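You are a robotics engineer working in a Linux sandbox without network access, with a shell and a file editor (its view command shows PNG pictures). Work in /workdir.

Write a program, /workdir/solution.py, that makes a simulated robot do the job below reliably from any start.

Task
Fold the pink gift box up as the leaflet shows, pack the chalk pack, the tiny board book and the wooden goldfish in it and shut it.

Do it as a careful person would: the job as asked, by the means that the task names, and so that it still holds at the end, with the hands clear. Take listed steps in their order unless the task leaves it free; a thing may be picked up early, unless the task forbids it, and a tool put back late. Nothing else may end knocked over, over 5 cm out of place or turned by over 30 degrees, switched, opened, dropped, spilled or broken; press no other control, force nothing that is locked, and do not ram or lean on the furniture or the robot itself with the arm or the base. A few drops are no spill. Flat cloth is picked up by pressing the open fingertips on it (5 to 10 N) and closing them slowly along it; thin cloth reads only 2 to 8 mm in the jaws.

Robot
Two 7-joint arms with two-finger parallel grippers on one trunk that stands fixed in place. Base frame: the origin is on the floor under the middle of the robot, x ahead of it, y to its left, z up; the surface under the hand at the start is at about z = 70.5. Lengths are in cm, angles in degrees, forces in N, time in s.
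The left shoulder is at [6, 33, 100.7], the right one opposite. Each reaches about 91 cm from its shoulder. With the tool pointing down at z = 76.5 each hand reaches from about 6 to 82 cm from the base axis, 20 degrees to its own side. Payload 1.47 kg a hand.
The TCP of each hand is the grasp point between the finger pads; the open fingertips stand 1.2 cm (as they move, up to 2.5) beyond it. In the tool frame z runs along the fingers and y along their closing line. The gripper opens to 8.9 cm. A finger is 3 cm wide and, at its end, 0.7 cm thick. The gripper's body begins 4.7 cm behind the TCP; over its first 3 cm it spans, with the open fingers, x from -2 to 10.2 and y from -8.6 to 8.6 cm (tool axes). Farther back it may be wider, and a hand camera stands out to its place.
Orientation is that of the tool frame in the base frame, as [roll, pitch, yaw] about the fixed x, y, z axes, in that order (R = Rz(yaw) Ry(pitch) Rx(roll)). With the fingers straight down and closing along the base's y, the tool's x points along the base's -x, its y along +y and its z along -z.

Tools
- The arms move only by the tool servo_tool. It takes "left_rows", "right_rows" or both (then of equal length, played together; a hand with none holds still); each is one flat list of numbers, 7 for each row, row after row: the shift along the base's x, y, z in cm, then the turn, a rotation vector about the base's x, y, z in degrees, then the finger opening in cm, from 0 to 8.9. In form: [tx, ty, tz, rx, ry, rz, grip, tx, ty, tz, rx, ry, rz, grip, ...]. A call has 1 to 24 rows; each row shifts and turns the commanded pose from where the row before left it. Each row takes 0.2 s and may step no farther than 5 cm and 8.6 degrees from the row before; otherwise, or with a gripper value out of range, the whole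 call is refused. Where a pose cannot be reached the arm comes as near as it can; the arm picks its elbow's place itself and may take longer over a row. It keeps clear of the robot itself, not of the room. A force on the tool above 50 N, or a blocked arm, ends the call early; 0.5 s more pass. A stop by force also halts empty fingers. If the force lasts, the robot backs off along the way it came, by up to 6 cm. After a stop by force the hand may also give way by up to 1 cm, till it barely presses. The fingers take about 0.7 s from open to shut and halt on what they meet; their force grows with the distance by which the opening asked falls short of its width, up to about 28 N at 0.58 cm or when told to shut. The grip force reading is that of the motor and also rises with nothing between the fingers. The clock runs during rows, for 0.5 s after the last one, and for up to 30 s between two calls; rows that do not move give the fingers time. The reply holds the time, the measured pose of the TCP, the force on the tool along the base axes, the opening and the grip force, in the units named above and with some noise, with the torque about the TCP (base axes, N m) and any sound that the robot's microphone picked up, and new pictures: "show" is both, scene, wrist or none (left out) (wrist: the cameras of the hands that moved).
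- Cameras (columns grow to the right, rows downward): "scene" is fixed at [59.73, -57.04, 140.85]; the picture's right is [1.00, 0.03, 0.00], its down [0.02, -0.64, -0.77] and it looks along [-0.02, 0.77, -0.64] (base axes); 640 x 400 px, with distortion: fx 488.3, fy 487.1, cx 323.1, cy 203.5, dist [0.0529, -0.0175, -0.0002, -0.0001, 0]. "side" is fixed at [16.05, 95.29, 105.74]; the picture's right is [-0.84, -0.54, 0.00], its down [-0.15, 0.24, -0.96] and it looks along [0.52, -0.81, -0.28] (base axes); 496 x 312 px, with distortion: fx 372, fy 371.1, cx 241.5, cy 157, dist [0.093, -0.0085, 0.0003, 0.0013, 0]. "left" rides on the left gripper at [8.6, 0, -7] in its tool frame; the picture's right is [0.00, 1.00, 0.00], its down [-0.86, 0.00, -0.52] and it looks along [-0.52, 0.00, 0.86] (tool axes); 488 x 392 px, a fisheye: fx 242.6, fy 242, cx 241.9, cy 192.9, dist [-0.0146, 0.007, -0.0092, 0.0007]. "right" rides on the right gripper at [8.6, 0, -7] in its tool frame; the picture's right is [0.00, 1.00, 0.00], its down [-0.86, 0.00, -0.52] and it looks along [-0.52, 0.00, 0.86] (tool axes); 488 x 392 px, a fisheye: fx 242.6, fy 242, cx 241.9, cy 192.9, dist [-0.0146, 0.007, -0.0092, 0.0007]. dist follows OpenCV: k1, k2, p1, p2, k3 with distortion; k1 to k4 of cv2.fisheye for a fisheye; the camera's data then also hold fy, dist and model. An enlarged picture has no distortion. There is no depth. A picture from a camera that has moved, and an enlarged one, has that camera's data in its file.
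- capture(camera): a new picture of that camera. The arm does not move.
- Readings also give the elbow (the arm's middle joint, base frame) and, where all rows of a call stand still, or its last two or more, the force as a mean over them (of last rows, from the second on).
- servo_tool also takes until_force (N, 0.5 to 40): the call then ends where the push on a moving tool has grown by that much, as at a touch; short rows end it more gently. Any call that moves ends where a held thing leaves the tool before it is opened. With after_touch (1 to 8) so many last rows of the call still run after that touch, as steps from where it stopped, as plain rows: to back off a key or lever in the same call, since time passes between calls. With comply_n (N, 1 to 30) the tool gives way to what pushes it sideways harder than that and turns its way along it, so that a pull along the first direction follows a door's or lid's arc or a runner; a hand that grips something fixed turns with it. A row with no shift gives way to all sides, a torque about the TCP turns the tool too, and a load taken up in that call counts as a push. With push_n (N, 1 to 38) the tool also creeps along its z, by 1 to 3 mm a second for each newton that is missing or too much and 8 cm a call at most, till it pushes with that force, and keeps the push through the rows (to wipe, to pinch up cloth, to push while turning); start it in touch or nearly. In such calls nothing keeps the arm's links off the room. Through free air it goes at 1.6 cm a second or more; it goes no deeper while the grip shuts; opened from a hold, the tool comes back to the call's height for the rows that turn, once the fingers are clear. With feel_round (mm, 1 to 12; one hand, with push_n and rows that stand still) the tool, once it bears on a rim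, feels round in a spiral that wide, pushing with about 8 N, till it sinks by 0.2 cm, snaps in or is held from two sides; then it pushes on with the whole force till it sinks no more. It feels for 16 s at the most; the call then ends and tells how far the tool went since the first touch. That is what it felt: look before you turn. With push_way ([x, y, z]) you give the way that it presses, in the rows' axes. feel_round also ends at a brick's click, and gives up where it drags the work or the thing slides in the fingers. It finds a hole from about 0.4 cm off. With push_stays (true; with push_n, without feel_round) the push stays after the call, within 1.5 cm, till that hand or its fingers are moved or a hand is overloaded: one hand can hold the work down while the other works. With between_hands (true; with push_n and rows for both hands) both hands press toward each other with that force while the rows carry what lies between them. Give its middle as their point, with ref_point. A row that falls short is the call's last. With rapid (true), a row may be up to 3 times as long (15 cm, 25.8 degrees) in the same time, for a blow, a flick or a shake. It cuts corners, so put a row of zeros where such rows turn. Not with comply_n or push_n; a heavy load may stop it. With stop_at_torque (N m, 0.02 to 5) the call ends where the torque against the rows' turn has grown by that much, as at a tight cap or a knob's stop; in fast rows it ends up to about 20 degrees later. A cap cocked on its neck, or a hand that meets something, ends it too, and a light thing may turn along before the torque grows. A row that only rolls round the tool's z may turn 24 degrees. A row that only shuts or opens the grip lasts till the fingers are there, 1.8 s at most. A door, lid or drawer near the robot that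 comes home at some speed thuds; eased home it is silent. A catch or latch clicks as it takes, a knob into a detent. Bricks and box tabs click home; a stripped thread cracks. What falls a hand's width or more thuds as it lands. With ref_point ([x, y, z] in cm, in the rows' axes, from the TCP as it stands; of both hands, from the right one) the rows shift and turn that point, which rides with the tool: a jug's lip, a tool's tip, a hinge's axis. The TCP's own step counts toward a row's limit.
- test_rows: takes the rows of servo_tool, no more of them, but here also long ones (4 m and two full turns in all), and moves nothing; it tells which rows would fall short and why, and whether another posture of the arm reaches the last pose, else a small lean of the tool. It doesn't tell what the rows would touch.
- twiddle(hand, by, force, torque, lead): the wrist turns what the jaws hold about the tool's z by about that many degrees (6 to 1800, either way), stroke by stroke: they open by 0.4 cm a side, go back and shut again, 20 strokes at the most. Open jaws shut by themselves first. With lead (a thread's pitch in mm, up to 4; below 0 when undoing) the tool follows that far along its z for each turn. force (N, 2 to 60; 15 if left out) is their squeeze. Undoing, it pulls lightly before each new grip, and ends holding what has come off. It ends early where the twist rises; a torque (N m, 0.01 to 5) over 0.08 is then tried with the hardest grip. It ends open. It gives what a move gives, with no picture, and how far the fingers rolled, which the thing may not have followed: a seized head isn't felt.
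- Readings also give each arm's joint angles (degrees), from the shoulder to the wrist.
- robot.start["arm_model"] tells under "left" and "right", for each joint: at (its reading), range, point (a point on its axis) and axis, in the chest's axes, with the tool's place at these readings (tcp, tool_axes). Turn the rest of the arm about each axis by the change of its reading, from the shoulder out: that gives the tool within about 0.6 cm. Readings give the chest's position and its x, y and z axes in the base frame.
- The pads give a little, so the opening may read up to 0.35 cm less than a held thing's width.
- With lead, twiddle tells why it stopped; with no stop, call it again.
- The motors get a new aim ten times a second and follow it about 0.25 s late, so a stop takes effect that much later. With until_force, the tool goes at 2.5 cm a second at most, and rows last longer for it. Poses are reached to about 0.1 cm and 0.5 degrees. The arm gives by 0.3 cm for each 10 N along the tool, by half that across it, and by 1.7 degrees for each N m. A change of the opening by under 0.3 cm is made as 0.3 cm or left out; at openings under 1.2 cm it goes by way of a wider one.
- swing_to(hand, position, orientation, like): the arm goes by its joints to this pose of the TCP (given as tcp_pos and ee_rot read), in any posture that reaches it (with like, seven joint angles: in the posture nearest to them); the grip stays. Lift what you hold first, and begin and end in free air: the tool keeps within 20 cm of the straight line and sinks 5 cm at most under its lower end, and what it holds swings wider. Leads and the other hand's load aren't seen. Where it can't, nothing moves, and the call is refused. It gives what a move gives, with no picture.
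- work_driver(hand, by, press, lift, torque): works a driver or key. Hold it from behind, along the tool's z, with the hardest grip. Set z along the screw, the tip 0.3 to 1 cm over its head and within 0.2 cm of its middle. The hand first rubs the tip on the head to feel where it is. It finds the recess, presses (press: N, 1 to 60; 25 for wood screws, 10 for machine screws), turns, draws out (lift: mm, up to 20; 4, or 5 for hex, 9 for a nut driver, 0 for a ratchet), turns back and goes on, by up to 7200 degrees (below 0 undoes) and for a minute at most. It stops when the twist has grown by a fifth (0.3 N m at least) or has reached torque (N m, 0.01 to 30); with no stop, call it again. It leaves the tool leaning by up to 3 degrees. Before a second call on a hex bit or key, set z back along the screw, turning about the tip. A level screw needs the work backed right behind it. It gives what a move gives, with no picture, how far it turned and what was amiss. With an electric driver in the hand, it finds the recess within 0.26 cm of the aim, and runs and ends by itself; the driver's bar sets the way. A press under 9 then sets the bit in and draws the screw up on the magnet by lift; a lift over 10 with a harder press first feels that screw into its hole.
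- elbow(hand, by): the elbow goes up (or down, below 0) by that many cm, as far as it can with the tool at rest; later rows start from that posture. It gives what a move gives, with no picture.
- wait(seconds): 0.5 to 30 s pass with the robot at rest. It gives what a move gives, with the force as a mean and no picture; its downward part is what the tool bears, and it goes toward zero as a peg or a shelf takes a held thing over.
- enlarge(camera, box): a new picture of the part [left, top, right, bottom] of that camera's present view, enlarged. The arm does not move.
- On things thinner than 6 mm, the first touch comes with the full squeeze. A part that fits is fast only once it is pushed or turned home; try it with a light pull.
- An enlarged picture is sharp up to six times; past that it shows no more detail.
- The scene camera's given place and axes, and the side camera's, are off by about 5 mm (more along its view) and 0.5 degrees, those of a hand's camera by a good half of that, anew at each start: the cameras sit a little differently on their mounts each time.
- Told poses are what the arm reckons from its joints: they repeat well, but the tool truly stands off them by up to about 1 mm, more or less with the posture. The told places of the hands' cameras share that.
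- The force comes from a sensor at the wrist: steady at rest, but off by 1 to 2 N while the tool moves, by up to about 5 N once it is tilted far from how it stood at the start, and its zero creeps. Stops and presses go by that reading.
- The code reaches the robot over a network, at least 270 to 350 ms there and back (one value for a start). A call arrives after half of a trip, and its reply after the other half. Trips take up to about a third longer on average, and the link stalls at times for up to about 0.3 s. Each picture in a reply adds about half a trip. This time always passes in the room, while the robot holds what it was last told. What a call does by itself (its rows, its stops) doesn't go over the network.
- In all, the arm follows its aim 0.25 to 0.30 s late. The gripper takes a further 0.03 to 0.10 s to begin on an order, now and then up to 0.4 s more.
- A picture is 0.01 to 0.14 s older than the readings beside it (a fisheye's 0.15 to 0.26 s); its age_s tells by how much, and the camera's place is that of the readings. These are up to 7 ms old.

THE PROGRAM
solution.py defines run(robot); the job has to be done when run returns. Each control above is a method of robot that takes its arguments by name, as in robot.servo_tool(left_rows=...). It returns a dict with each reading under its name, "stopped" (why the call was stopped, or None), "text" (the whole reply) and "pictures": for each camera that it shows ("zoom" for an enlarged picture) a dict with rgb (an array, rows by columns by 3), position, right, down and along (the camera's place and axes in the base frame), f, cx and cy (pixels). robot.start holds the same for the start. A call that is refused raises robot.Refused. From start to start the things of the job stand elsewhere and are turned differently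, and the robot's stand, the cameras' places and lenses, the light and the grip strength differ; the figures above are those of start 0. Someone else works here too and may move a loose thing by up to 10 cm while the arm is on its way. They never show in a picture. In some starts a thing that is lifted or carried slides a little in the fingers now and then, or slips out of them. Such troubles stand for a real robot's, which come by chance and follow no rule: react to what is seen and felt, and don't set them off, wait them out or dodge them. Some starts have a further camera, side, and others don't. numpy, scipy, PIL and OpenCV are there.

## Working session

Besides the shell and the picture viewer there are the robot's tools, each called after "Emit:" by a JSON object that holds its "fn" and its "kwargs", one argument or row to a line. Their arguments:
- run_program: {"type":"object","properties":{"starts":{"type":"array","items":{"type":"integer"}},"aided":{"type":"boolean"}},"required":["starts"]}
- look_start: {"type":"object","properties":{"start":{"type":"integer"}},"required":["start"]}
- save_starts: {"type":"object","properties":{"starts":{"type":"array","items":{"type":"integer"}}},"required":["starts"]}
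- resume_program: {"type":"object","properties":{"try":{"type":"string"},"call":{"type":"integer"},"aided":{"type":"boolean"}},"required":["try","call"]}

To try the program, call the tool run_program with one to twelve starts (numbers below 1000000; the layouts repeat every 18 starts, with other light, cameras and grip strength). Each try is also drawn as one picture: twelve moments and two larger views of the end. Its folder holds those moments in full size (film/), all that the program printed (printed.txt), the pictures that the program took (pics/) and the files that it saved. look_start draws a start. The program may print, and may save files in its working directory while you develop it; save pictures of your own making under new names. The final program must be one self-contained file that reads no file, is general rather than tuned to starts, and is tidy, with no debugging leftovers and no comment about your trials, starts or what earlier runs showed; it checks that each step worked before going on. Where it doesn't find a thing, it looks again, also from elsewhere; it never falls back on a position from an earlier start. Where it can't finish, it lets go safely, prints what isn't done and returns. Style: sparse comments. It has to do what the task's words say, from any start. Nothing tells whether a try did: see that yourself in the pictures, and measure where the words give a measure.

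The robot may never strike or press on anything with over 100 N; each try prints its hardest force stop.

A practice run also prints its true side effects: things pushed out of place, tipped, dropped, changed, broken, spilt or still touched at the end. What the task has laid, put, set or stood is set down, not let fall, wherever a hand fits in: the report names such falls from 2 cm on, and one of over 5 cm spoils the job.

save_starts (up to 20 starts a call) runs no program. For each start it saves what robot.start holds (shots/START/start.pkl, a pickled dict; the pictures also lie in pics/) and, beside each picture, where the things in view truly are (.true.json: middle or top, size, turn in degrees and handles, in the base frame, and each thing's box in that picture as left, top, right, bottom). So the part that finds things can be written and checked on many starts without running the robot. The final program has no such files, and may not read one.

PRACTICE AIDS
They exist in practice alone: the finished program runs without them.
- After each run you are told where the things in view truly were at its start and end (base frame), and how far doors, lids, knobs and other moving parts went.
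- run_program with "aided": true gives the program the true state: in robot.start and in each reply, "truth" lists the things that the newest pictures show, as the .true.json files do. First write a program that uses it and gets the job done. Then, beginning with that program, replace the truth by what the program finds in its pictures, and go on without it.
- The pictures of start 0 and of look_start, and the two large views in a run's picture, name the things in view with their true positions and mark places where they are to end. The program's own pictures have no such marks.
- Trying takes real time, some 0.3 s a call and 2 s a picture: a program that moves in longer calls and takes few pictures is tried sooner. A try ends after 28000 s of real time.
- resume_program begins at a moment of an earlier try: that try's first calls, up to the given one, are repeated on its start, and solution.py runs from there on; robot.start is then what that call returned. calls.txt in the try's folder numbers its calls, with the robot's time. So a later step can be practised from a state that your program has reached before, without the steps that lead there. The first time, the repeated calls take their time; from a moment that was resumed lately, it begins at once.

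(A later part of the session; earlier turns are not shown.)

Emit:
{"fn": "run_program", "kwargs": {
  "starts": [0,1,2,3,4,5,6,7,8],
  "aided": true
}}

```text
start 0: the program crashed; ended at 14 s after 7 calls; force stops 0; side effects: none; picture: runs/057_start0/film.png
truly, at the start (base frame, cm): pink gift box middle [57.1, 28.6, 70.6], turned -70.0 degrees; chalk pack middle [59.8, -0.3, 71.9], turned -95.0 degrees; pink gift box inside top [57.4, 28.8, 70.8], turned -70.0 degrees; tiny board book middle [55.2, -11.1, 71.9], turned -78.0 degrees; wooden goldfish middle [50.9, 0.1, 71.9], turned -82.0 degrees; wooden play tray middle [55.2, -6.6, 71.2], turned -90.0 degrees; pink gift box left front ear middle [45.7, 36.0, 70.6], turned to -0.0 degrees (shut 90.0, open 0.0); pink gift box left outer wall middle [53.0, 39.6, 70.6], turned to -0.0 degrees (shut 90.0, open 0.0); pink gift box front wall middle [49.3, 25.8, 70.6], turned to 0.0 degrees (shut 90.0, open 0.0); pink gift box left wall top middle [51.9, 42.7, 70.6], turned to 0.0 degrees (shut 90.0, open 0.0); pink gift box left inner wall middle [50.8, 45.7, 70.6], turned to 0.0 degrees (shut 90.0, open 0.0); pink gift box left back ear middle [61.0, 41.6, 70.6], turned to 0.0 degrees (shut 90.0, open 0.0); pink gift box back wall middle [64.9, 31.5, 70.6], turned to -0.0 degrees (shut 90.0, open 0.0); pink gift box right front ear middle [53.2, 15.6, 70.6], turned to -0.0 degrees (shut 90.0, open 0.0); pink gift box right inner wall middle [63.3, 11.6, 70.6], turned to 0.0 degrees (shut 90.0, open 0.0); pink gift box right outer wall middle [61.1, 17.6, 70.6], turned to -0.0 degrees (shut 90.0, open 0.0)
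truly, at the end (base frame, cm): pink gift box middle [57.1, 28.6, 70.6], turned -70.0 degrees; chalk pack middle [59.8, -0.3, 71.9], turned -95.0 degrees; pink gift box inside top [57.4, 28.8, 70.8], turned -70.0 degrees; tiny board book middle [55.2, -11.1, 71.9], turned -78.0 degrees; wooden goldfish middle [50.9, 0.1, 71.9], turned -82.0 degrees; wooden play tray middle [55.2, -6.6, 71.2], turned -90.0 degrees; pink gift box left outer wall middle [53.0, 39.6, 70.6], turned to -0.0 degrees (shut 90.0, open 0.0); pink gift box left wall top middle [51.9, 42.7, 70.6], turned to 0.0 degrees (shut 90.0, open 0.0); pink gift box left back ear middle [61.0, 41.6, 70.6], turned to 0.0 degrees (shut 90.0, open 0.0); pink gift box left inner wall middle [50.8, 45.7, 70.6], turned to 0.0 degrees (shut 90.0, open 0.0); pink gift box left front ear middle [45.7, 36.0, 70.6], turned to -0.0 degrees (shut 90.0, open 0.0); pink gift box back wall middle [64.9, 31.5, 70.6], turned to -0.0 degrees (shut 90.0, open 0.0); pink gift box front wall middle [49.3, 25.8, 70.6], turned to 0.0 degrees (shut 90.0, open 0.0); pink gift box left lid wing middle [69.2, 43.5, 70.6], turned to 0.0 degrees (shut 90.0, open 0.0); pink gift box lid middle [72.5, 34.3, 70.6], turned to -0.0 degrees (shut 90.0, open 0.0); pink gift box right outer wall middle [61.1, 17.6, 70.6], turned to -0.0 degrees (shut 90.0, open 0.0)
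truly, parts that move: pink gift box left front ear turns from 90 (shut) to 0 (open) degrees: -0 at the start, -0 to -0 on the way, -0 at the end; pink gift box left outer wall turns from 90 (shut) to 0 (open) degrees: -0 at the start, -0 to -0 on the way, -0 at the end; pink gift box front wall turns from 90 (shut) to 0 (open) degrees: 0 at the start, 0 to 0 on the way, 0 at the end; pink gift box left wall top turns from 90 (shut) to 0 (open) degrees: 0 at the start, 0 to 0 on the way, 0 at the end; pink gift box left inner wall turns from 90 (shut) to 0 (open) degrees: 0 at the start, 0 to 0 on the way, 0 at the end; pink gift box left back ear turns from 90 (shut) to 0 (open) degrees: 0 at the start, 0 to 0 on the way, 0 at the end; pink gift box back wall turns from 90 (shut) to 0 (open) degrees: -0 at the start, -0 to -0 on the way, -0 at the end; pink gift box right front ear turns from 90 (shut) to 0 (open) degrees: -0 at the start, -0 to -0 on the way, -0 at the end
Traceback (most recent call last):
  File "solution.py", line 480, in run
    print(r[HAND[s] + "_joint angles"])
          ~^^^^^^^^^^^^^^^^^^^^^^^^^^^
KeyError: 'left_joint angles'

start 1: the program crashed; ended at 17 s after 7 calls; force stops 0; side effects: none; picture: runs/057_start1/film.png
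truly, at the start (base frame, cm): pink gift box middle [54.9, 15.7, 70.6], turned -45.0 degrees; chalk pack middle [53.3, -26.1, 71.9], turned 83.0 degrees; pink gift box inside top [55.2, 16.0, 70.8], turned -45.0 degrees; tiny board book middle [58.3, -15.6, 71.9], turned 100.0 degrees; wooden goldfish middle [62.1, -26.9, 71.9], turned 96.0 degrees; pink gift box left front ear middle [41.4, 17.5, 70.6], turned to -0.0 degrees (shut 90.0, open 0.0); pink gift box front wall middle [49.1, 9.8, 70.6], turned to 0.0 degrees (shut 90.0, open 0.0); pink gift box left outer wall middle [46.5, 23.9, 70.6], turned to -0.0 degrees (shut 90.0, open 0.0); pink gift box left wall top middle [44.2, 26.2, 70.6], turned to 0.0 degrees (shut 90.0, open 0.0); pink gift box left inner wall middle [42.0, 28.5, 70.6], turned to 0.0 degrees (shut 90.0, open 0.0); pink gift box left back ear middle [52.9, 29.1, 70.6], turned to 0.0 degrees (shut 90.0, open 0.0); pink gift box back wall middle [60.7, 21.6, 70.6], turned to -0.0 degrees (shut 90.0, open 0.0); pink gift box right front ear middle [56.9, 2.3, 70.6], turned to -0.0 degrees (shut 90.0, open 0.0); pink gift box right outer wall middle [63.3, 7.4, 70.6], turned to -0.0 degrees (shut 90.0, open 0.0); pink gift box right wall top middle [65.6, 5.2, 70.6], turned to 0.0 degrees (shut 90.0, open 0.0); pink gift box right back ear middle [68.4, 13.9, 70.6], turned to 0.0 degrees (shut 90.0, open 0.0)
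truly, at the end (base frame, cm): pink gift box middle [54.9, 15.7, 70.6], turned -45.0 degrees; chalk pack middle [53.3, -26.1, 71.9], turned 83.0 degrees; pink gift box inside top [55.2, 16.0, 70.8], turned -45.0 degrees; tiny board book middle [58.3, -15.6, 71.9], turned 100.0 degrees; wooden goldfish middle [62.1, -26.9, 71.9], turned 96.0 degrees; pink gift box left lid wing middle [59.5, 34.3, 70.6], turned to 0.0 degrees (shut 90.0, open 0.0); pink gift box left back ear middle [52.9, 29.1, 70.6], turned to 0.0 degrees (shut 90.0, open 0.0); wooden play tray middle [58.1, -20.1, 71.2], turned 88.0 degrees; pink gift box right front ear middle [56.9, 2.3, 70.6], turned to -0.0 degrees (shut 90.0, open 0.0); pink gift box left wall top middle [44.2, 26.2, 70.6], turned to 0.0 degrees (shut 90.0, open 0.0); pink gift box left inner wall middle [42.0, 28.5, 70.6], turned to 0.0 degrees (shut 90.0, open 0.0); pink gift box left outer wall middle [46.5, 23.9, 70.6], turned to -0.0 degrees (shut 90.0, open 0.0); pink gift box lid middle [66.4, 27.4, 70.6], turned to -0.0 degrees (shut 90.0, open 0.0); pink gift box back wall middle [60.7, 21.6, 70.6], turned to -0.0 degrees (shut 90.0, open 0.0); pink gift box tuck flap middle [71.9, 32.9, 70.6], turned to -0.0 degrees (shut 90.0, open 0.0); pink gift box right inner wall middle [67.8, 2.9, 70.6], turned to 0.0 degrees (shut 90.0, open 0.0)
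truly, parts that move: pink gift box left front ear turns from 90 (shut) to 0 (open) degrees: -0 at the start, -0 to -0 on the way, -0 at the end; pink gift box front wall turns from 90 (shut) to 0 (open) degrees: 0 at the start, 0 to 0 on the way, 0 at the end; pink gift box left outer wall turns from 90 (shut) to 0 (open) degrees: -0 at the start, -0 to -0 on the way, -0 at the end; pink gift box left wall top turns from 90 (shut) to 0 (open) degrees: 0 at the start, 0 to 0 on the way, 0 at the end; pink gift box left inner wall turns from 90 (shut) to 0 (open) degrees: 0 at the start, 0 to 0 on the way, 0 at the end; pink gift box left back ear turns from 90 (shut) to 0 (open) degrees: 0 at the start, 0 to 0 on the way, 0 at the end; pink gift box back wall turns from 90 (shut) to 0 (open) degrees: -0 at the start, -0 to -0 on the way, -0 at the end; pink gift box right front ear turns from 90 (shut) to 0 (open) degrees: -0 at the start, -0 to -0 on the way, -0 at the end
Traceback (most recent call last):
  File "solution.py", line 480, in run
    print(r[HAND[s] + "_joint angles"])
          ~^^^^^^^^^^^^^^^^^^^^^^^^^^^
KeyError: 'left_joint angles'

start 2: the program crashed; ended at 17 s after 7 calls; force stops 0; side effects: none; picture: runs/057_start2/film.png
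truly, at the start (base frame, cm): pink gift box middle [50.4, 26.2, 70.6], turned -85.0 degrees; chalk pack middle [53.6, -12.2, 71.9], turned -98.0 degrees; pink gift box inside top [50.8, 26.3, 70.8], turned -85.0 degrees; tiny board book middle [48.6, -22.7, 71.9], turned -81.0 degrees; wooden goldfish middle [44.8, -11.4, 71.9], turned -85.0 degrees; pink gift box right outer wall middle [51.3, 14.5, 70.6], turned to -0.0 degrees (shut 90.0, open 0.0); pink gift box front wall middle [42.1, 25.6, 70.6], turned to 0.0 degrees (shut 90.0, open 0.0); pink gift box right front ear middle [43.1, 14.7, 70.6], turned to -0.0 degrees (shut 90.0, open 0.0); pink gift box right wall top middle [51.6, 11.3, 70.6], turned to 0.0 degrees (shut 90.0, open 0.0); pink gift box back wall middle [58.7, 26.9, 70.6], turned to -0.0 degrees (shut 90.0, open 0.0); pink gift box right back ear middle [59.4, 16.0, 70.6], turned to 0.0 degrees (shut 90.0, open 0.0); pink gift box right inner wall middle [51.8, 8.1, 70.6], turned to 0.0 degrees (shut 90.0, open 0.0); wooden play tray middle [48.8, -18.2, 71.2], turned -93.0 degrees; pink gift box left outer wall middle [49.4, 37.9, 70.6], turned to -0.0 degrees (shut 90.0, open 0.0); pink gift box left front ear middle [41.4, 36.4, 70.6], turned to -0.0 degrees (shut 90.0, open 0.0); pink gift box left back ear middle [57.6, 37.7, 70.6], turned to 0.0 degrees (shut 90.0, open 0.0)
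truly, at the end (base frame, cm): pink gift box middle [50.4, 26.2, 70.6], turned -85.0 degrees; chalk pack middle [53.6, -12.2, 71.9], turned -98.0 degrees; pink gift box inside top [50.8, 26.3, 70.8], turned -85.0 degrees; tiny board book middle [48.6, -22.7, 71.9], turned -81.0 degrees; wooden goldfish middle [44.8, -11.4, 71.9], turned -85.0 degrees; pink gift box left back ear middle [57.6, 37.7, 70.6], turned to 0.0 degrees (shut 90.0, open 0.0); pink gift box left outer wall middle [49.4, 37.9, 70.6], turned to -0.0 degrees (shut 90.0, open 0.0); pink gift box left wall top middle [49.2, 41.2, 70.6], turned to 0.0 degrees (shut 90.0, open 0.0); pink gift box left inner wall middle [48.9, 44.3, 70.6], turned to 0.0 degrees (shut 90.0, open 0.0); wooden play tray middle [48.8, -18.2, 71.2], turned -93.0 degrees; pink gift box left lid wing middle [66.0, 37.3, 70.6], turned to 0.0 degrees (shut 90.0, open 0.0); pink gift box back wall middle [58.7, 26.9, 70.6], turned to -0.0 degrees (shut 90.0, open 0.0); pink gift box left front ear middle [41.4, 36.4, 70.6], turned to -0.0 degrees (shut 90.0, open 0.0); pink gift box lid middle [66.8, 27.5, 70.6], turned to -0.0 degrees (shut 90.0, open 0.0); pink gift box front wall middle [42.1, 25.6, 70.6], turned to 0.0 degrees (shut 90.0, open 0.0); blue stacking ring middle [73.5, -7.0, 71.4], turned -90.0 degrees
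truly, parts that move: pink gift box right outer wall turns from 90 (shut) to 0 (open) degrees: -0 at the start, -0 to -0 on the way, -0 at the end; pink gift box front wall turns from 90 (shut) to 0 (open) degrees: 0 at the start, 0 to 0 on the way, 0 at the end; pink gift box right front ear turns from 90 (shut) to 0 (open) degrees: -0 at the start, -0 to -0 on the way, -0 at the end; pink gift box right wall top turns from 90 (shut) to 0 (open) degrees: 0 at the start, 0 to 0 on the way, 0 at the end; pink gift box back wall turns from 90 (shut) to 0 (open) degrees: -0 at the start, -0 to -0 on the way, -0 at the end; pink gift box right back ear turns from 90 (shut) to 0 (open) degrees: 0 at the start, 0 to 0 on the way, 0 at the end; pink gift box right inner wall turns from 90 (shut) to 0 (open) degrees: 0 at the start, 0 to 0 on the way, 0 at the end; pink gift box left outer wall turns from 90 (shut) to 0 (open) degrees: -0 at the start, -0 to -0 on the way, -0 at the end
Traceback (most recent call last):
  File "solution.py", line 480, in run
    print(r[HAND[s] + "_joint angles"])
          ~^^^^^^^^^^^^^^^^^^^^^^^^^^^
KeyError: 'left_joint angles'

start 3: the program crashed; ended at 18 s after 7 calls; force stops 0; side effects: none; picture: runs/057_start3/film.png
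truly, at the start (base frame, cm): pink gift box middle [62.2, 22.4, 70.6], turned -95.0 degrees; chalk pack middle [65.1, -7.2, 71.9], turned -94.0 degrees; pink gift box inside top [62.6, 22.4, 70.8], turned -95.0 degrees; tiny board book middle [60.7, -18.0, 71.9], turned -77.0 degrees; wooden goldfish middle [56.2, -7.0, 71.9], turned -81.0 degrees; pink gift box front wall middle [54.0, 23.1, 70.6], turned to 0.0 degrees (shut 90.0, open 0.0); pink gift box left front ear middle [55.1, 33.9, 70.6], turned to -0.0 degrees (shut 90.0, open 0.0); pink gift box right front ear middle [53.1, 12.3, 70.6], turned to -0.0 degrees (shut 90.0, open 0.0); pink gift box left outer wall middle [63.3, 34.1, 70.6], turned to -0.0 degrees (shut 90.0, open 0.0); pink gift box left wall top middle [63.6, 37.3, 70.6], turned to 0.0 degrees (shut 90.0, open 0.0); pink gift box left inner wall middle [63.8, 40.5, 70.6], turned to 0.0 degrees (shut 90.0, open 0.0); pink gift box right outer wall middle [61.2, 10.7, 70.6], turned to -0.0 degrees (shut 90.0, open 0.0); wooden play tray middle [60.6, -13.5, 71.2], turned -89.0 degrees; pink gift box right wall top middle [60.9, 7.5, 70.6], turned to 0.0 degrees (shut 90.0, open 0.0); pink gift box back wall middle [70.5, 21.7, 70.6], turned to -0.0 degrees (shut 90.0, open 0.0); pink gift box left back ear middle [71.3, 32.5, 70.6], turned to 0.0 degrees (shut 90.0, open 0.0)
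truly, at the end (base frame, cm): pink gift box middle [62.2, 22.4, 70.6], turned -95.0 degrees; chalk pack middle [65.1, -7.2, 71.9], turned -94.0 degrees; pink gift box inside top [62.6, 22.4, 70.8], turned -95.0 degrees; tiny board book middle [60.7, -18.0, 71.9], turned -77.0 degrees; wooden goldfish middle [56.2, -7.0, 71.9], turned -81.0 degrees; pink gift box left front ear middle [55.1, 33.9, 70.6], turned to -0.0 degrees (shut 90.0, open 0.0); wooden play tray middle [60.6, -13.5, 71.2], turned -89.0 degrees; pink gift box left wall top middle [63.6, 37.3, 70.6], turned to 0.0 degrees (shut 90.0, open 0.0); pink gift box left outer wall middle [63.3, 34.1, 70.6], turned to -0.0 degrees (shut 90.0, open 0.0); pink gift box left inner wall middle [63.8, 40.5, 70.6], turned to 0.0 degrees (shut 90.0, open 0.0); pink gift box front wall middle [54.0, 23.1, 70.6], turned to 0.0 degrees (shut 90.0, open 0.0); pink gift box right inner wall middle [60.6, 4.3, 70.6], turned to 0.0 degrees (shut 90.0, open 0.0); pink gift box left back ear middle [71.3, 32.5, 70.6], turned to 0.0 degrees (shut 90.0, open 0.0); pink gift box right wall top middle [60.9, 7.5, 70.6], turned to 0.0 degrees (shut 90.0, open 0.0); pink gift box right outer wall middle [61.2, 10.7, 70.6], turned to -0.0 degrees (shut 90.0, open 0.0); pink gift box right front ear middle [53.1, 12.3, 70.6], turned to -0.0 degrees (shut 90.0, open 0.0)
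truly, parts that move: pink gift box front wall turns from 90 (shut) to 0 (open) degrees: 0 at the start, 0 to 0 on the way, 0 at the end; pink gift box left front ear turns from 90 (shut) to 0 (open) degrees: -0 at the start, -0 to -0 on the way, -0 at the end; pink gift box right front ear turns from 90 (shut) to 0 (open) degrees: -0 at the start, -0 to -0 on the way, -0 at the end; pink gift box left outer wall turns from 90 (shut) to 0 (open) degrees: -0 at the start, -0 to -0 on the way, -0 at the end; pink gift box left wall top turns from 90 (shut) to 0 (open) degrees: 0 at the start, 0 to 0 on the way, 0 at the end; pink gift box left inner wall turns from 90 (shut) to 0 (open) degrees: 0 at the start, 0 to 0 on the way, 0 at the end; pink gift box right outer wall turns from 90 (shut) to 0 (open) degrees: -0 at the start, -0 to -0 on the way, -0 at the end; pink gift box right wall top turns from 90 (shut) to 0 (open) degrees: 0 at the start, 0 to 0 on the way, 0 at the end
Traceback (most recent call last):
  File "solution.py", line 480, in run
    print(r[HAND[s] + "_joint angles"])
          ~^^^^^^^^^^^^^^^^^^^^^^^^^^^
KeyError: 'left_joint angles'

start 4: the program crashed; ended at 18 s after 7 calls; force stops 0; side effects: none; picture: runs/057_start4/film.png
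truly, at the start (base frame, cm): pink gift box middle [55.0, 25.2, 70.6], turned -75.0 degrees; chalk pack middle [48.5, -9.4, 71.9], turned -16.0 degrees; pink gift box inside top [55.4, 25.4, 70.8], turned -75.0 degrees; tiny board book middle [58.1, -16.0, 71.9], turned 1.0 degrees; wooden goldfish middle [46.4, -18.1, 71.9], turned -3.0 degrees; pink gift box front wall middle [47.0, 23.1, 70.6], turned to 0.0 degrees (shut 90.0, open 0.0); pink gift box left front ear middle [44.4, 33.7, 70.6], turned to -0.0 degrees (shut 90.0, open 0.0); wooden play tray middle [53.7, -15.2, 71.2], turned -11.0 degrees; pink gift box right front ear middle [49.9, 12.7, 70.6], turned to -0.0 degrees (shut 90.0, open 0.0); green hexagon block middle [75.8, -24.9, 72.4], turned -39.0 degrees; pink gift box left outer wall middle [52.0, 36.6, 70.6], turned to -0.0 degrees (shut 90.0, open 0.0); pink gift box right outer wall middle [58.0, 13.9, 70.6], turned to -0.0 degrees (shut 90.0, open 0.0); blue cylinder block middle [75.8, -14.3, 72.4], turned -73.0 degrees; yellow triangle block middle [78.5, -19.3, 72.4], turned -56.0 degrees; pink gift box left wall top middle [51.2, 39.7, 70.6], turned to 0.0 degrees (shut 90.0, open 0.0); pink gift box back wall middle [63.1, 27.4, 70.6], turned to -0.0 degrees (shut 90.0, open 0.0)
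truly, at the end (base frame, cm): pink gift box middle [55.0, 25.2, 70.6], turned -75.0 degrees; chalk pack middle [48.5, -9.4, 71.9], turned -16.0 degrees; pink gift box inside top [55.4, 25.4, 70.8], turned -75.0 degrees; tiny board book middle [58.1, -16.0, 71.9], turned 1.0 degrees; wooden goldfish middle [46.4, -18.1, 71.9], turned -3.0 degrees; pink gift box left outer wall middle [52.0, 36.6, 70.6], turned to -0.0 degrees (shut 90.0, open 0.0); wooden play tray middle [53.7, -15.2, 71.2], turned -11.0 degrees; pink gift box left wall top middle [51.2, 39.7, 70.6], turned to 0.0 degrees (shut 90.0, open 0.0); pink gift box left inner wall middle [50.4, 42.8, 70.6], turned to 0.0 degrees (shut 90.0, open 0.0); pink gift box left back ear middle [60.1, 37.8, 70.6], turned to 0.0 degrees (shut 90.0, open 0.0); pink gift box left front ear middle [44.4, 33.7, 70.6], turned to -0.0 degrees (shut 90.0, open 0.0); pink gift box back wall middle [63.1, 27.4, 70.6], turned to -0.0 degrees (shut 90.0, open 0.0); pink gift box left lid wing middle [68.5, 38.9, 70.6], turned to 0.0 degrees (shut 90.0, open 0.0); pink gift box front wall middle [47.0, 23.1, 70.6], turned to 0.0 degrees (shut 90.0, open 0.0); pink gift box right inner wall middle [59.6, 7.7, 70.6], turned to 0.0 degrees (shut 90.0, open 0.0); pink gift box lid middle [70.9, 29.4, 70.6], turned to -0.0 degrees (shut 90.0, open 0.0)
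truly, parts that move: pink gift box front wall turns from 90 (shut) to 0 (open) degrees: 0 at the start, 0 to 0 on the way, 0 at the end; pink gift box left front ear turns from 90 (shut) to 0 (open) degrees: -0 at the start, -0 to -0 on the way, -0 at the end; pink gift box right front ear turns from 90 (shut) to 0 (open) degrees: -0 at the start, -0 to -0 on the way, -0 at the end; pink gift box left outer wall turns from 90 (shut) to 0 (open) degrees: -0 at the start, -0 to -0 on the way, -0 at the end; pink gift box right outer wall turns from 90 (shut) to 0 (open) degrees: -0 at the start, -0 to -0 on the way, -0 at the end; pink gift box left wall top turns from 90 (shut) to 0 (open) degrees: 0 at the start, 0 to 0 on the way, 0 at the end; pink gift box back wall turns from 90 (shut) to 0 (open) degrees: -0 at the start, -0 to -0 on the way, -0 at the end; shape sorter lid turns from 0 (shut) to 115 (open) degrees: -0 at the start, -0 to -0 on the way, -0 at the end
Traceback (most recent call last):
  File "solution.py", line 480, in run
    print(r[HAND[s] + "_joint angles"])
          ~^^^^^^^^^^^^^^^^^^^^^^^^^^^
KeyError: 'left_joint angles'

start 5: the program crashed; ended at 18 s after 7 calls; force stops 0; side effects: none; picture: runs/057_start5/film.png
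truly, at the start (base frame, cm): pink gift box middle [63.4, 33.1, 70.6], turned -81.0 degrees; chalk pack middle [66.7, -10.1, 71.9], turned 81.0 degrees; pink gift box inside top [63.8, 33.2, 70.8], turned -81.0 degrees; tiny board book middle [72.0, 0.3, 71.9], turned 98.0 degrees; wooden goldfish middle [75.5, -11.1, 71.9], turned 94.0 degrees; pink gift box front wall middle [55.3, 31.9, 70.6], turned to 0.0 degrees (shut 90.0, open 0.0); pink gift box right front ear middle [57.0, 21.1, 70.6], turned to -0.0 degrees (shut 90.0, open 0.0); pink gift box left front ear middle [53.7, 42.6, 70.6], turned to -0.0 degrees (shut 90.0, open 0.0); pink gift box right outer wall middle [65.2, 21.5, 70.6], turned to -0.0 degrees (shut 90.0, open 0.0); pink gift box right wall top middle [65.6, 18.3, 70.6], turned to 0.0 degrees (shut 90.0, open 0.0); pink gift box right inner wall middle [66.1, 15.1, 70.6], turned to 0.0 degrees (shut 90.0, open 0.0); pink gift box left outer wall middle [61.7, 44.7, 70.6], turned to -0.0 degrees (shut 90.0, open 0.0); pink gift box left wall top middle [61.2, 47.9, 70.6], turned to 0.0 degrees (shut 90.0, open 0.0); pink gift box back wall middle [71.7, 34.3, 70.6], turned to -0.0 degrees (shut 90.0, open 0.0); pink gift box right back ear middle [73.1, 23.6, 70.6], turned to 0.0 degrees (shut 90.0, open 0.0); wooden play tray middle [71.7, -4.2, 71.2], turned 86.0 degrees
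truly, at the end (base frame, cm): pink gift box middle [63.4, 33.1, 70.6], turned -81.0 degrees; chalk pack middle [66.7, -10.1, 71.9], turned 81.0 degrees; pink gift box inside top [63.8, 33.2, 70.8], turned -81.0 degrees; tiny board book middle [72.0, 0.3, 71.9], turned 98.0 degrees; wooden goldfish middle [75.5, -11.1, 71.9], turned 94.0 degrees; pink gift box left front ear middle [53.7, 42.6, 70.6], turned to -0.0 degrees (shut 90.0, open 0.0); pink gift box front wall middle [55.3, 31.9, 70.6], turned to 0.0 degrees (shut 90.0, open 0.0); pink gift box left outer wall middle [61.7, 44.7, 70.6], turned to -0.0 degrees (shut 90.0, open 0.0); pink gift box left wall top middle [61.2, 47.9, 70.6], turned to 0.0 degrees (shut 90.0, open 0.0); pink gift box left inner wall middle [60.7, 51.1, 70.6], turned to 0.0 degrees (shut 90.0, open 0.0); pink gift box right front ear middle [57.0, 21.1, 70.6], turned to -0.0 degrees (shut 90.0, open 0.0); pink gift box left back ear middle [69.9, 45.0, 70.6], turned to 0.0 degrees (shut 90.0, open 0.0); pink gift box back wall middle [71.7, 34.3, 70.6], turned to -0.0 degrees (shut 90.0, open 0.0); wooden play tray middle [71.7, -4.2, 71.2], turned 86.0 degrees; pink gift box right outer wall middle [65.2, 21.5, 70.6], turned to -0.0 degrees (shut 90.0, open 0.0); pink gift box right wall top middle [65.6, 18.3, 70.6], turned to 0.0 degrees (shut 90.0, open 0.0)
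truly, parts that move: pink gift box front wall turns from 90 (shut) to 0 (open) degrees: 0 at the start, 0 to 0 on the way, 0 at the end; pink gift box right front ear turns from 90 (shut) to 0 (open) degrees: -0 at the start, -0 to -0 on the way, -0 at the end; pink gift box left front ear turns from 90 (shut) to 0 (open) degrees: -0 at the start, -0 to -0 on the way, -0 at the end; pink gift box right outer wall turns from 90 (shut) to 0 (open) degrees: -0 at the start, -0 to -0 on the way, -0 at the end; pink gift box right wall top turns from 90 (shut) to 0 (open) degrees: 0 at the start, 0 to 0 on the way, 0 at the end; pink gift box right inner wall turns from 90 (shut) to 0 (open) degrees: 0 at the start, 0 to 0 on the way, 0 at the end; pink gift box left outer wall turns from 90 (shut) to 0 (open) degrees: -0 at the start, -0 to -0 on the way, -0 at the end; pink gift box left wall top turns from 90 (shut) to 0 (open) degrees: 0 at the start, 0 to 0 on the way, 0 at the end
Traceback (most recent call last):
  File "solution.py", line 480, in run
    print(r[HAND[s] + "_joint angles"])
          ~^^^^^^^^^^^^^^^^^^^^^^^^^^^
KeyError: 'left_joint angles'

start 6: the program crashed; ended at 18 s after 7 calls; force stops 0; side effects: none; picture: runs/057_start6/film.png
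truly, at the start (base frame, cm): pink gift box middle [58.2, 26.5, 70.6], turned -112.0 degrees; chalk pack middle [55.6, -18.5, 71.9], turned 77.0 degrees; pink gift box inside top [58.6, 26.4, 70.8], turned -112.0 degrees; tiny board book middle [61.7, -8.6, 71.9], turned 94.0 degrees; wooden goldfish middle [64.4, -20.2, 71.9], turned 90.0 degrees; pink gift box front wall middle [50.6, 29.7, 70.6], turned to 0.0 degrees (shut 90.0, open 0.0); pink gift box left front ear middle [54.8, 39.7, 70.6], turned to -0.0 degrees (shut 90.0, open 0.0); pink gift box right front ear middle [46.6, 19.6, 70.6], turned to -0.0 degrees (shut 90.0, open 0.0); pink gift box left outer wall middle [62.7, 37.4, 70.6], turned to -0.0 degrees (shut 90.0, open 0.0); pink gift box left wall top middle [63.9, 40.4, 70.6], turned to 0.0 degrees (shut 90.0, open 0.0); pink gift box right outer wall middle [53.8, 15.7, 70.6], turned to -0.0 degrees (shut 90.0, open 0.0); wooden play tray middle [61.1, -13.0, 71.2], turned 82.0 degrees; pink gift box back wall middle [66.0, 23.4, 70.6], turned to -0.0 degrees (shut 90.0, open 0.0); pink gift box left inner wall middle [65.1, 43.4, 70.6], turned to 0.0 degrees (shut 90.0, open 0.0); pink gift box right wall top middle [52.6, 12.7, 70.6], turned to 0.0 degrees (shut 90.0, open 0.0); pink gift box left back ear middle [69.9, 33.5, 70.6], turned to 0.0 degrees (shut 90.0, open 0.0)
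truly, at the end (base frame, cm): pink gift box middle [58.2, 26.5, 70.6], turned -112.0 degrees; chalk pack middle [55.6, -18.5, 71.9], turned 77.0 degrees; pink gift box inside top [58.6, 26.4, 70.8], turned -112.0 degrees; tiny board book middle [61.7, -8.6, 71.9], turned 94.0 degrees; wooden goldfish middle [64.4, -20.2, 71.9], turned 90.0 degrees; pink gift box left front ear middle [54.8, 39.7, 70.6], turned to -0.0 degrees (shut 90.0, open 0.0); wooden play tray middle [61.1, -13.0, 71.2], turned 82.0 degrees; pink gift box left outer wall middle [62.7, 37.4, 70.6], turned to -0.0 degrees (shut 90.0, open 0.0); pink gift box front wall middle [50.6, 29.7, 70.6], turned to 0.0 degrees (shut 90.0, open 0.0); pink gift box left wall top middle [63.9, 40.4, 70.6], turned to 0.0 degrees (shut 90.0, open 0.0); pink gift box left inner wall middle [65.1, 43.4, 70.6], turned to 0.0 degrees (shut 90.0, open 0.0); pink gift box left back ear middle [69.9, 33.5, 70.6], turned to 0.0 degrees (shut 90.0, open 0.0); pink gift box back wall middle [66.0, 23.4, 70.6], turned to -0.0 degrees (shut 90.0, open 0.0); pink gift box right inner wall middle [51.4, 9.7, 70.6], turned to 0.0 degrees (shut 90.0, open 0.0); pink gift box right front ear middle [46.6, 19.6, 70.6], turned to -0.0 degrees (shut 90.0, open 0.0); pink gift box right outer wall middle [53.8, 15.7, 70.6], turned to -0.0 degrees (shut 90.0, open 0.0)
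truly, parts that move: pink gift box front wall turns from 90 (shut) to 0 (open) degrees: 0 at the start, 0 to 0 on the way, 0 at the end; pink gift box left front ear turns from 90 (shut) to 0 (open) degrees: -0 at the start, -0 to -0 on the way, -0 at the end; pink gift box right front ear turns from 90 (shut) to 0 (open) degrees: -0 at the start, -0 to -0 on the way, -0 at the end; pink gift box left outer wall turns from 90 (shut) to 0 (open) degrees: -0 at the start, -0 to -0 on the way, -0 at the end; pink gift box left wall top turns from 90 (shut) to 0 (open) degrees: 0 at the start, 0 to 0 on the way, 0 at the end; pink gift box right outer wall turns from 90 (shut) to 0 (open) degrees: -0 at the start, -0 to -0 on the way, -0 at the end; pink gift box back wall turns from 90 (shut) to 0 (open) degrees: -0 at the start, -0 to -0 on the way, -0 at the end; pink gift box left inner wall turns from 90 (shut) to 0 (open) degrees: 0 at the start, 0 to 0 on the way, 0 at the end
Traceback (most recent call last):
  File "solution.py", line 480, in run
    print(r[HAND[s] + "_joint angles"])
          ~^^^^^^^^^^^^^^^^^^^^^^^^^^^
KeyError: 'left_joint angles'

start 7: the program crashed; ended at 17 s after 7 calls; force stops 0; side effects: none; picture: runs/057_start7/film.png
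truly, at the start (base frame, cm): pink gift box middle [59.5, 21.7, 70.6], turned -128.0 degrees; chalk pack middle [61.4, -17.4, 71.9], turned -93.0 degrees; pink gift box inside top [59.8, 21.4, 70.8], turned -128.0 degrees; tiny board book middle [57.1, -28.3, 71.9], turned -76.0 degrees; wooden goldfish middle [52.5, -17.3, 71.9], turned -80.0 degrees; wooden play tray middle [56.9, -23.8, 71.2], turned -88.0 degrees; blue cylinder block middle [80.8, -24.3, 72.4], turned -73.0 degrees; blue stacking ring middle [78.5, -12.0, 71.4], turned -90.0 degrees; pink gift box right front ear middle [46.3, 18.3, 70.6], turned to -0.0 degrees (shut 90.0, open 0.0); pink gift box right wall top middle [50.2, 9.9, 70.6], turned to 0.0 degrees (shut 90.0, open 0.0); pink gift box right outer wall middle [52.2, 12.5, 70.6], turned to -0.0 degrees (shut 90.0, open 0.0); red cube block middle [83.0, -19.0, 72.1], turned -90.0 degrees; pink gift box right inner wall middle [48.2, 7.5, 70.6], turned to 0.0 degrees (shut 90.0, open 0.0); yellow triangle block middle [83.5, -29.3, 72.4], turned -56.0 degrees; green hexagon block middle [80.8, -34.9, 72.4], turned -39.0 degrees; pink gift box right lid wing middle [66.3, 3.7, 70.6], turned to 0.0 degrees (shut 90.0, open 0.0)
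truly, at the end (base frame, cm): pink gift box middle [59.5, 21.7, 70.6], turned -128.0 degrees; chalk pack middle [61.4, -17.4, 71.9], turned -93.0 degrees; pink gift box inside top [59.8, 21.4, 70.8], turned -128.0 degrees; tiny board book middle [57.1, -28.3, 71.9], turned -76.0 degrees; wooden goldfish middle [52.5, -17.3, 71.9], turned -80.0 degrees; pink gift box left front ear middle [59.8, 35.3, 70.6], turned to -0.0 degrees (shut 90.0, open 0.0); pink gift box front wall middle [53.0, 26.8, 70.6], turned to 0.0 degrees (shut 90.0, open 0.0); wooden play tray middle [56.9, -23.8, 71.2], turned -88.0 degrees; pink gift box left outer wall middle [66.8, 30.9, 70.6], turned to -0.0 degrees (shut 90.0, open 0.0); pink gift box left wall top middle [68.8, 33.4, 70.6], turned to 0.0 degrees (shut 90.0, open 0.0); pink gift box left inner wall middle [70.8, 35.9, 70.6], turned to 0.0 degrees (shut 90.0, open 0.0); pink gift box right inner wall middle [48.2, 7.5, 70.6], turned to 0.0 degrees (shut 90.0, open 0.0); pink gift box right lid wing middle [66.3, 3.7, 70.6], turned to 0.0 degrees (shut 90.0, open 0.0); pink gift box right back ear middle [59.1, 8.1, 70.6], turned to 0.0 degrees (shut 90.0, open 0.0); pink gift box right wall top middle [50.2, 9.9, 70.6], turned to 0.0 degrees (shut 90.0, open 0.0); pink gift box right front ear middle [46.3, 18.3, 70.6], turned to -0.0 degrees (shut 90.0, open 0.0)
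truly, parts that move: pink gift box right front ear turns from 90 (shut) to 0 (open) degrees: -0 at the start, -0 to -0 on the way, -0 at the end; pink gift box right wall top turns from 90 (shut) to 0 (open) degrees: 0 at the start, 0 to 0 on the way, 0 at the end; pink gift box right outer wall turns from 90 (shut) to 0 (open) degrees: -0 at the start, -0 to -0 on the way, -0 at the end; pink gift box right inner wall turns from 90 (shut) to 0 (open) degrees: 0 at the start, 0 to 0 on the way, 0 at the end; pink gift box right lid wing turns from 90 (shut) to 0 (open) degrees: 0 at the start, 0 to 0 on the way, 0 at the end; pink gift box front wall turns from 90 (shut) to 0 (open) degrees: 0 at the start, 0 to 0 on the way, 0 at the end; pink gift box right back ear turns from 90 (shut) to 0 (open) degrees: 0 at the start, 0 to 0 on the way, 0 at the end; pink gift box back wall turns from 90 (shut) to 0 (open) degrees: -0 at the start, -0 to -0 on the way, -0 at the end
Traceback (most recent call last):
  File "solution.py", line 480, in run
    print(r[HAND[s] + "_joint angles"])
          ~^^^^^^^^^^^^^^^^^^^^^^^^^^^
KeyError: 'left_joint angles'

start 8: the program crashed; ended at 18 s after 7 calls; force stops 0; side effects: none; picture: runs/057_start8/film.png
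truly, at the start (base frame, cm): pink gift box middle [57.3, 31.6, 70.6], turned -106.0 degrees; chalk pack middle [65.3, -3.5, 71.9], turned -94.0 degrees; pink gift box inside top [57.7, 31.5, 70.8], turned -106.0 degrees; tiny board book middle [60.8, -14.2, 71.9], turned -77.0 degrees; wooden goldfish middle [56.4, -3.1, 71.9], turned -81.0 degrees; wooden play tray middle [60.7, -9.7, 71.2], turned -89.0 degrees; blue cylinder block middle [80.8, -9.3, 72.4], turned -73.0 degrees; green hexagon block middle [80.8, -19.9, 72.4], turned -39.0 degrees; yellow triangle block middle [83.5, -14.3, 72.4], turned -56.0 degrees; red cube block middle [83.0, -4.0, 72.1], turned -90.0 degrees; blue stacking ring middle [78.5, 3.0, 71.4], turned -90.0 degrees; pink gift box right front ear middle [46.5, 23.3, 70.6], turned to -0.0 degrees (shut 90.0, open 0.0); pink gift box front wall middle [49.3, 33.8, 70.6], turned to 0.0 degrees (shut 90.0, open 0.0); pink gift box right outer wall middle [54.1, 20.3, 70.6], turned to -0.0 degrees (shut 90.0, open 0.0); pink gift box right wall top middle [53.2, 17.2, 70.6], turned to 0.0 degrees (shut 90.0, open 0.0); pink gift box right inner wall middle [52.4, 14.1, 70.6], turned to 0.0 degrees (shut 90.0, open 0.0)
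truly, at the end (base frame, cm): pink gift box middle [57.3, 31.6, 70.6], turned -106.0 degrees; chalk pack middle [65.3, -3.5, 71.9], turned -94.0 degrees; pink gift box inside top [57.7, 31.5, 70.8], turned -106.0 degrees; tiny board book middle [60.8, -14.2, 71.9], turned -77.0 degrees; wooden goldfish middle [56.4, -3.1, 71.9], turned -81.0 degrees; wooden play tray middle [60.7, -9.7, 71.2], turned -89.0 degrees; pink gift box front wall middle [49.3, 33.8, 70.6], turned to 0.0 degrees (shut 90.0, open 0.0); pink gift box left front ear middle [52.4, 44.3, 70.6], turned to -0.0 degrees (shut 90.0, open 0.0); pink gift box left outer wall middle [60.5, 42.9, 70.6], turned to -0.0 degrees (shut 90.0, open 0.0); pink gift box left wall top middle [61.4, 46.0, 70.6], turned to 0.0 degrees (shut 90.0, open 0.0); pink gift box left inner wall middle [62.2, 49.1, 70.6], turned to 0.0 degrees (shut 90.0, open 0.0); pink gift box left back ear middle [68.1, 39.8, 70.6], turned to 0.0 degrees (shut 90.0, open 0.0); pink gift box back wall middle [65.3, 29.3, 70.6], turned to -0.0 degrees (shut 90.0, open 0.0); pink gift box right front ear middle [46.5, 23.3, 70.6], turned to -0.0 degrees (shut 90.0, open 0.0); pink gift box right outer wall middle [54.1, 20.3, 70.6], turned to -0.0 degrees (shut 90.0, open 0.0); pink gift box right back ear middle [62.2, 18.9, 70.6], turned to 0.0 degrees (shut 90.0, open 0.0)
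truly, parts that move: pink gift box right front ear turns from 90 (shut) to 0 (open) degrees: -0 at the start, -0 to -0 on the way, -0 at the end; pink gift box front wall turns from 90 (shut) to 0 (open) degrees: 0 at the start, 0 to 0 on the way, 0 at the end; pink gift box right outer wall turns from 90 (shut) to 0 (open) degrees: -0 at the start, -0 to -0 on the way, -0 at the end; pink gift box right wall top turns from 90 (shut) to 0 (open) degrees: 0 at the start, 0 to 0 on the way, 0 at the end; pink gift box right inner wall turns from 90 (shut) to 0 (open) degrees: 0 at the start, 0 to 0 on the way, 0 at the end; shape sorter lid turns from 0 (shut) to 115 (open) degrees: -0 at the start, -0 to -0 on the way, -0 at the end; middle birch drawer slides from 0 (shut) to 304 (open) mm: 0 at the start, 0 to 0 on the way, 0 at the end; pink gift box right back ear turns from 90 (shut) to 0 (open) degrees: 0 at the start, 0 to 0 on the way, 0 at the end
Traceback (most recent call last):
  File "solution.py", line 480, in run
    print(r[HAND[s] + "_joint angles"])
          ~^^^^^^^^^^^^^^^^^^^^^^^^^^^
KeyError: 'left_joint angles'
```

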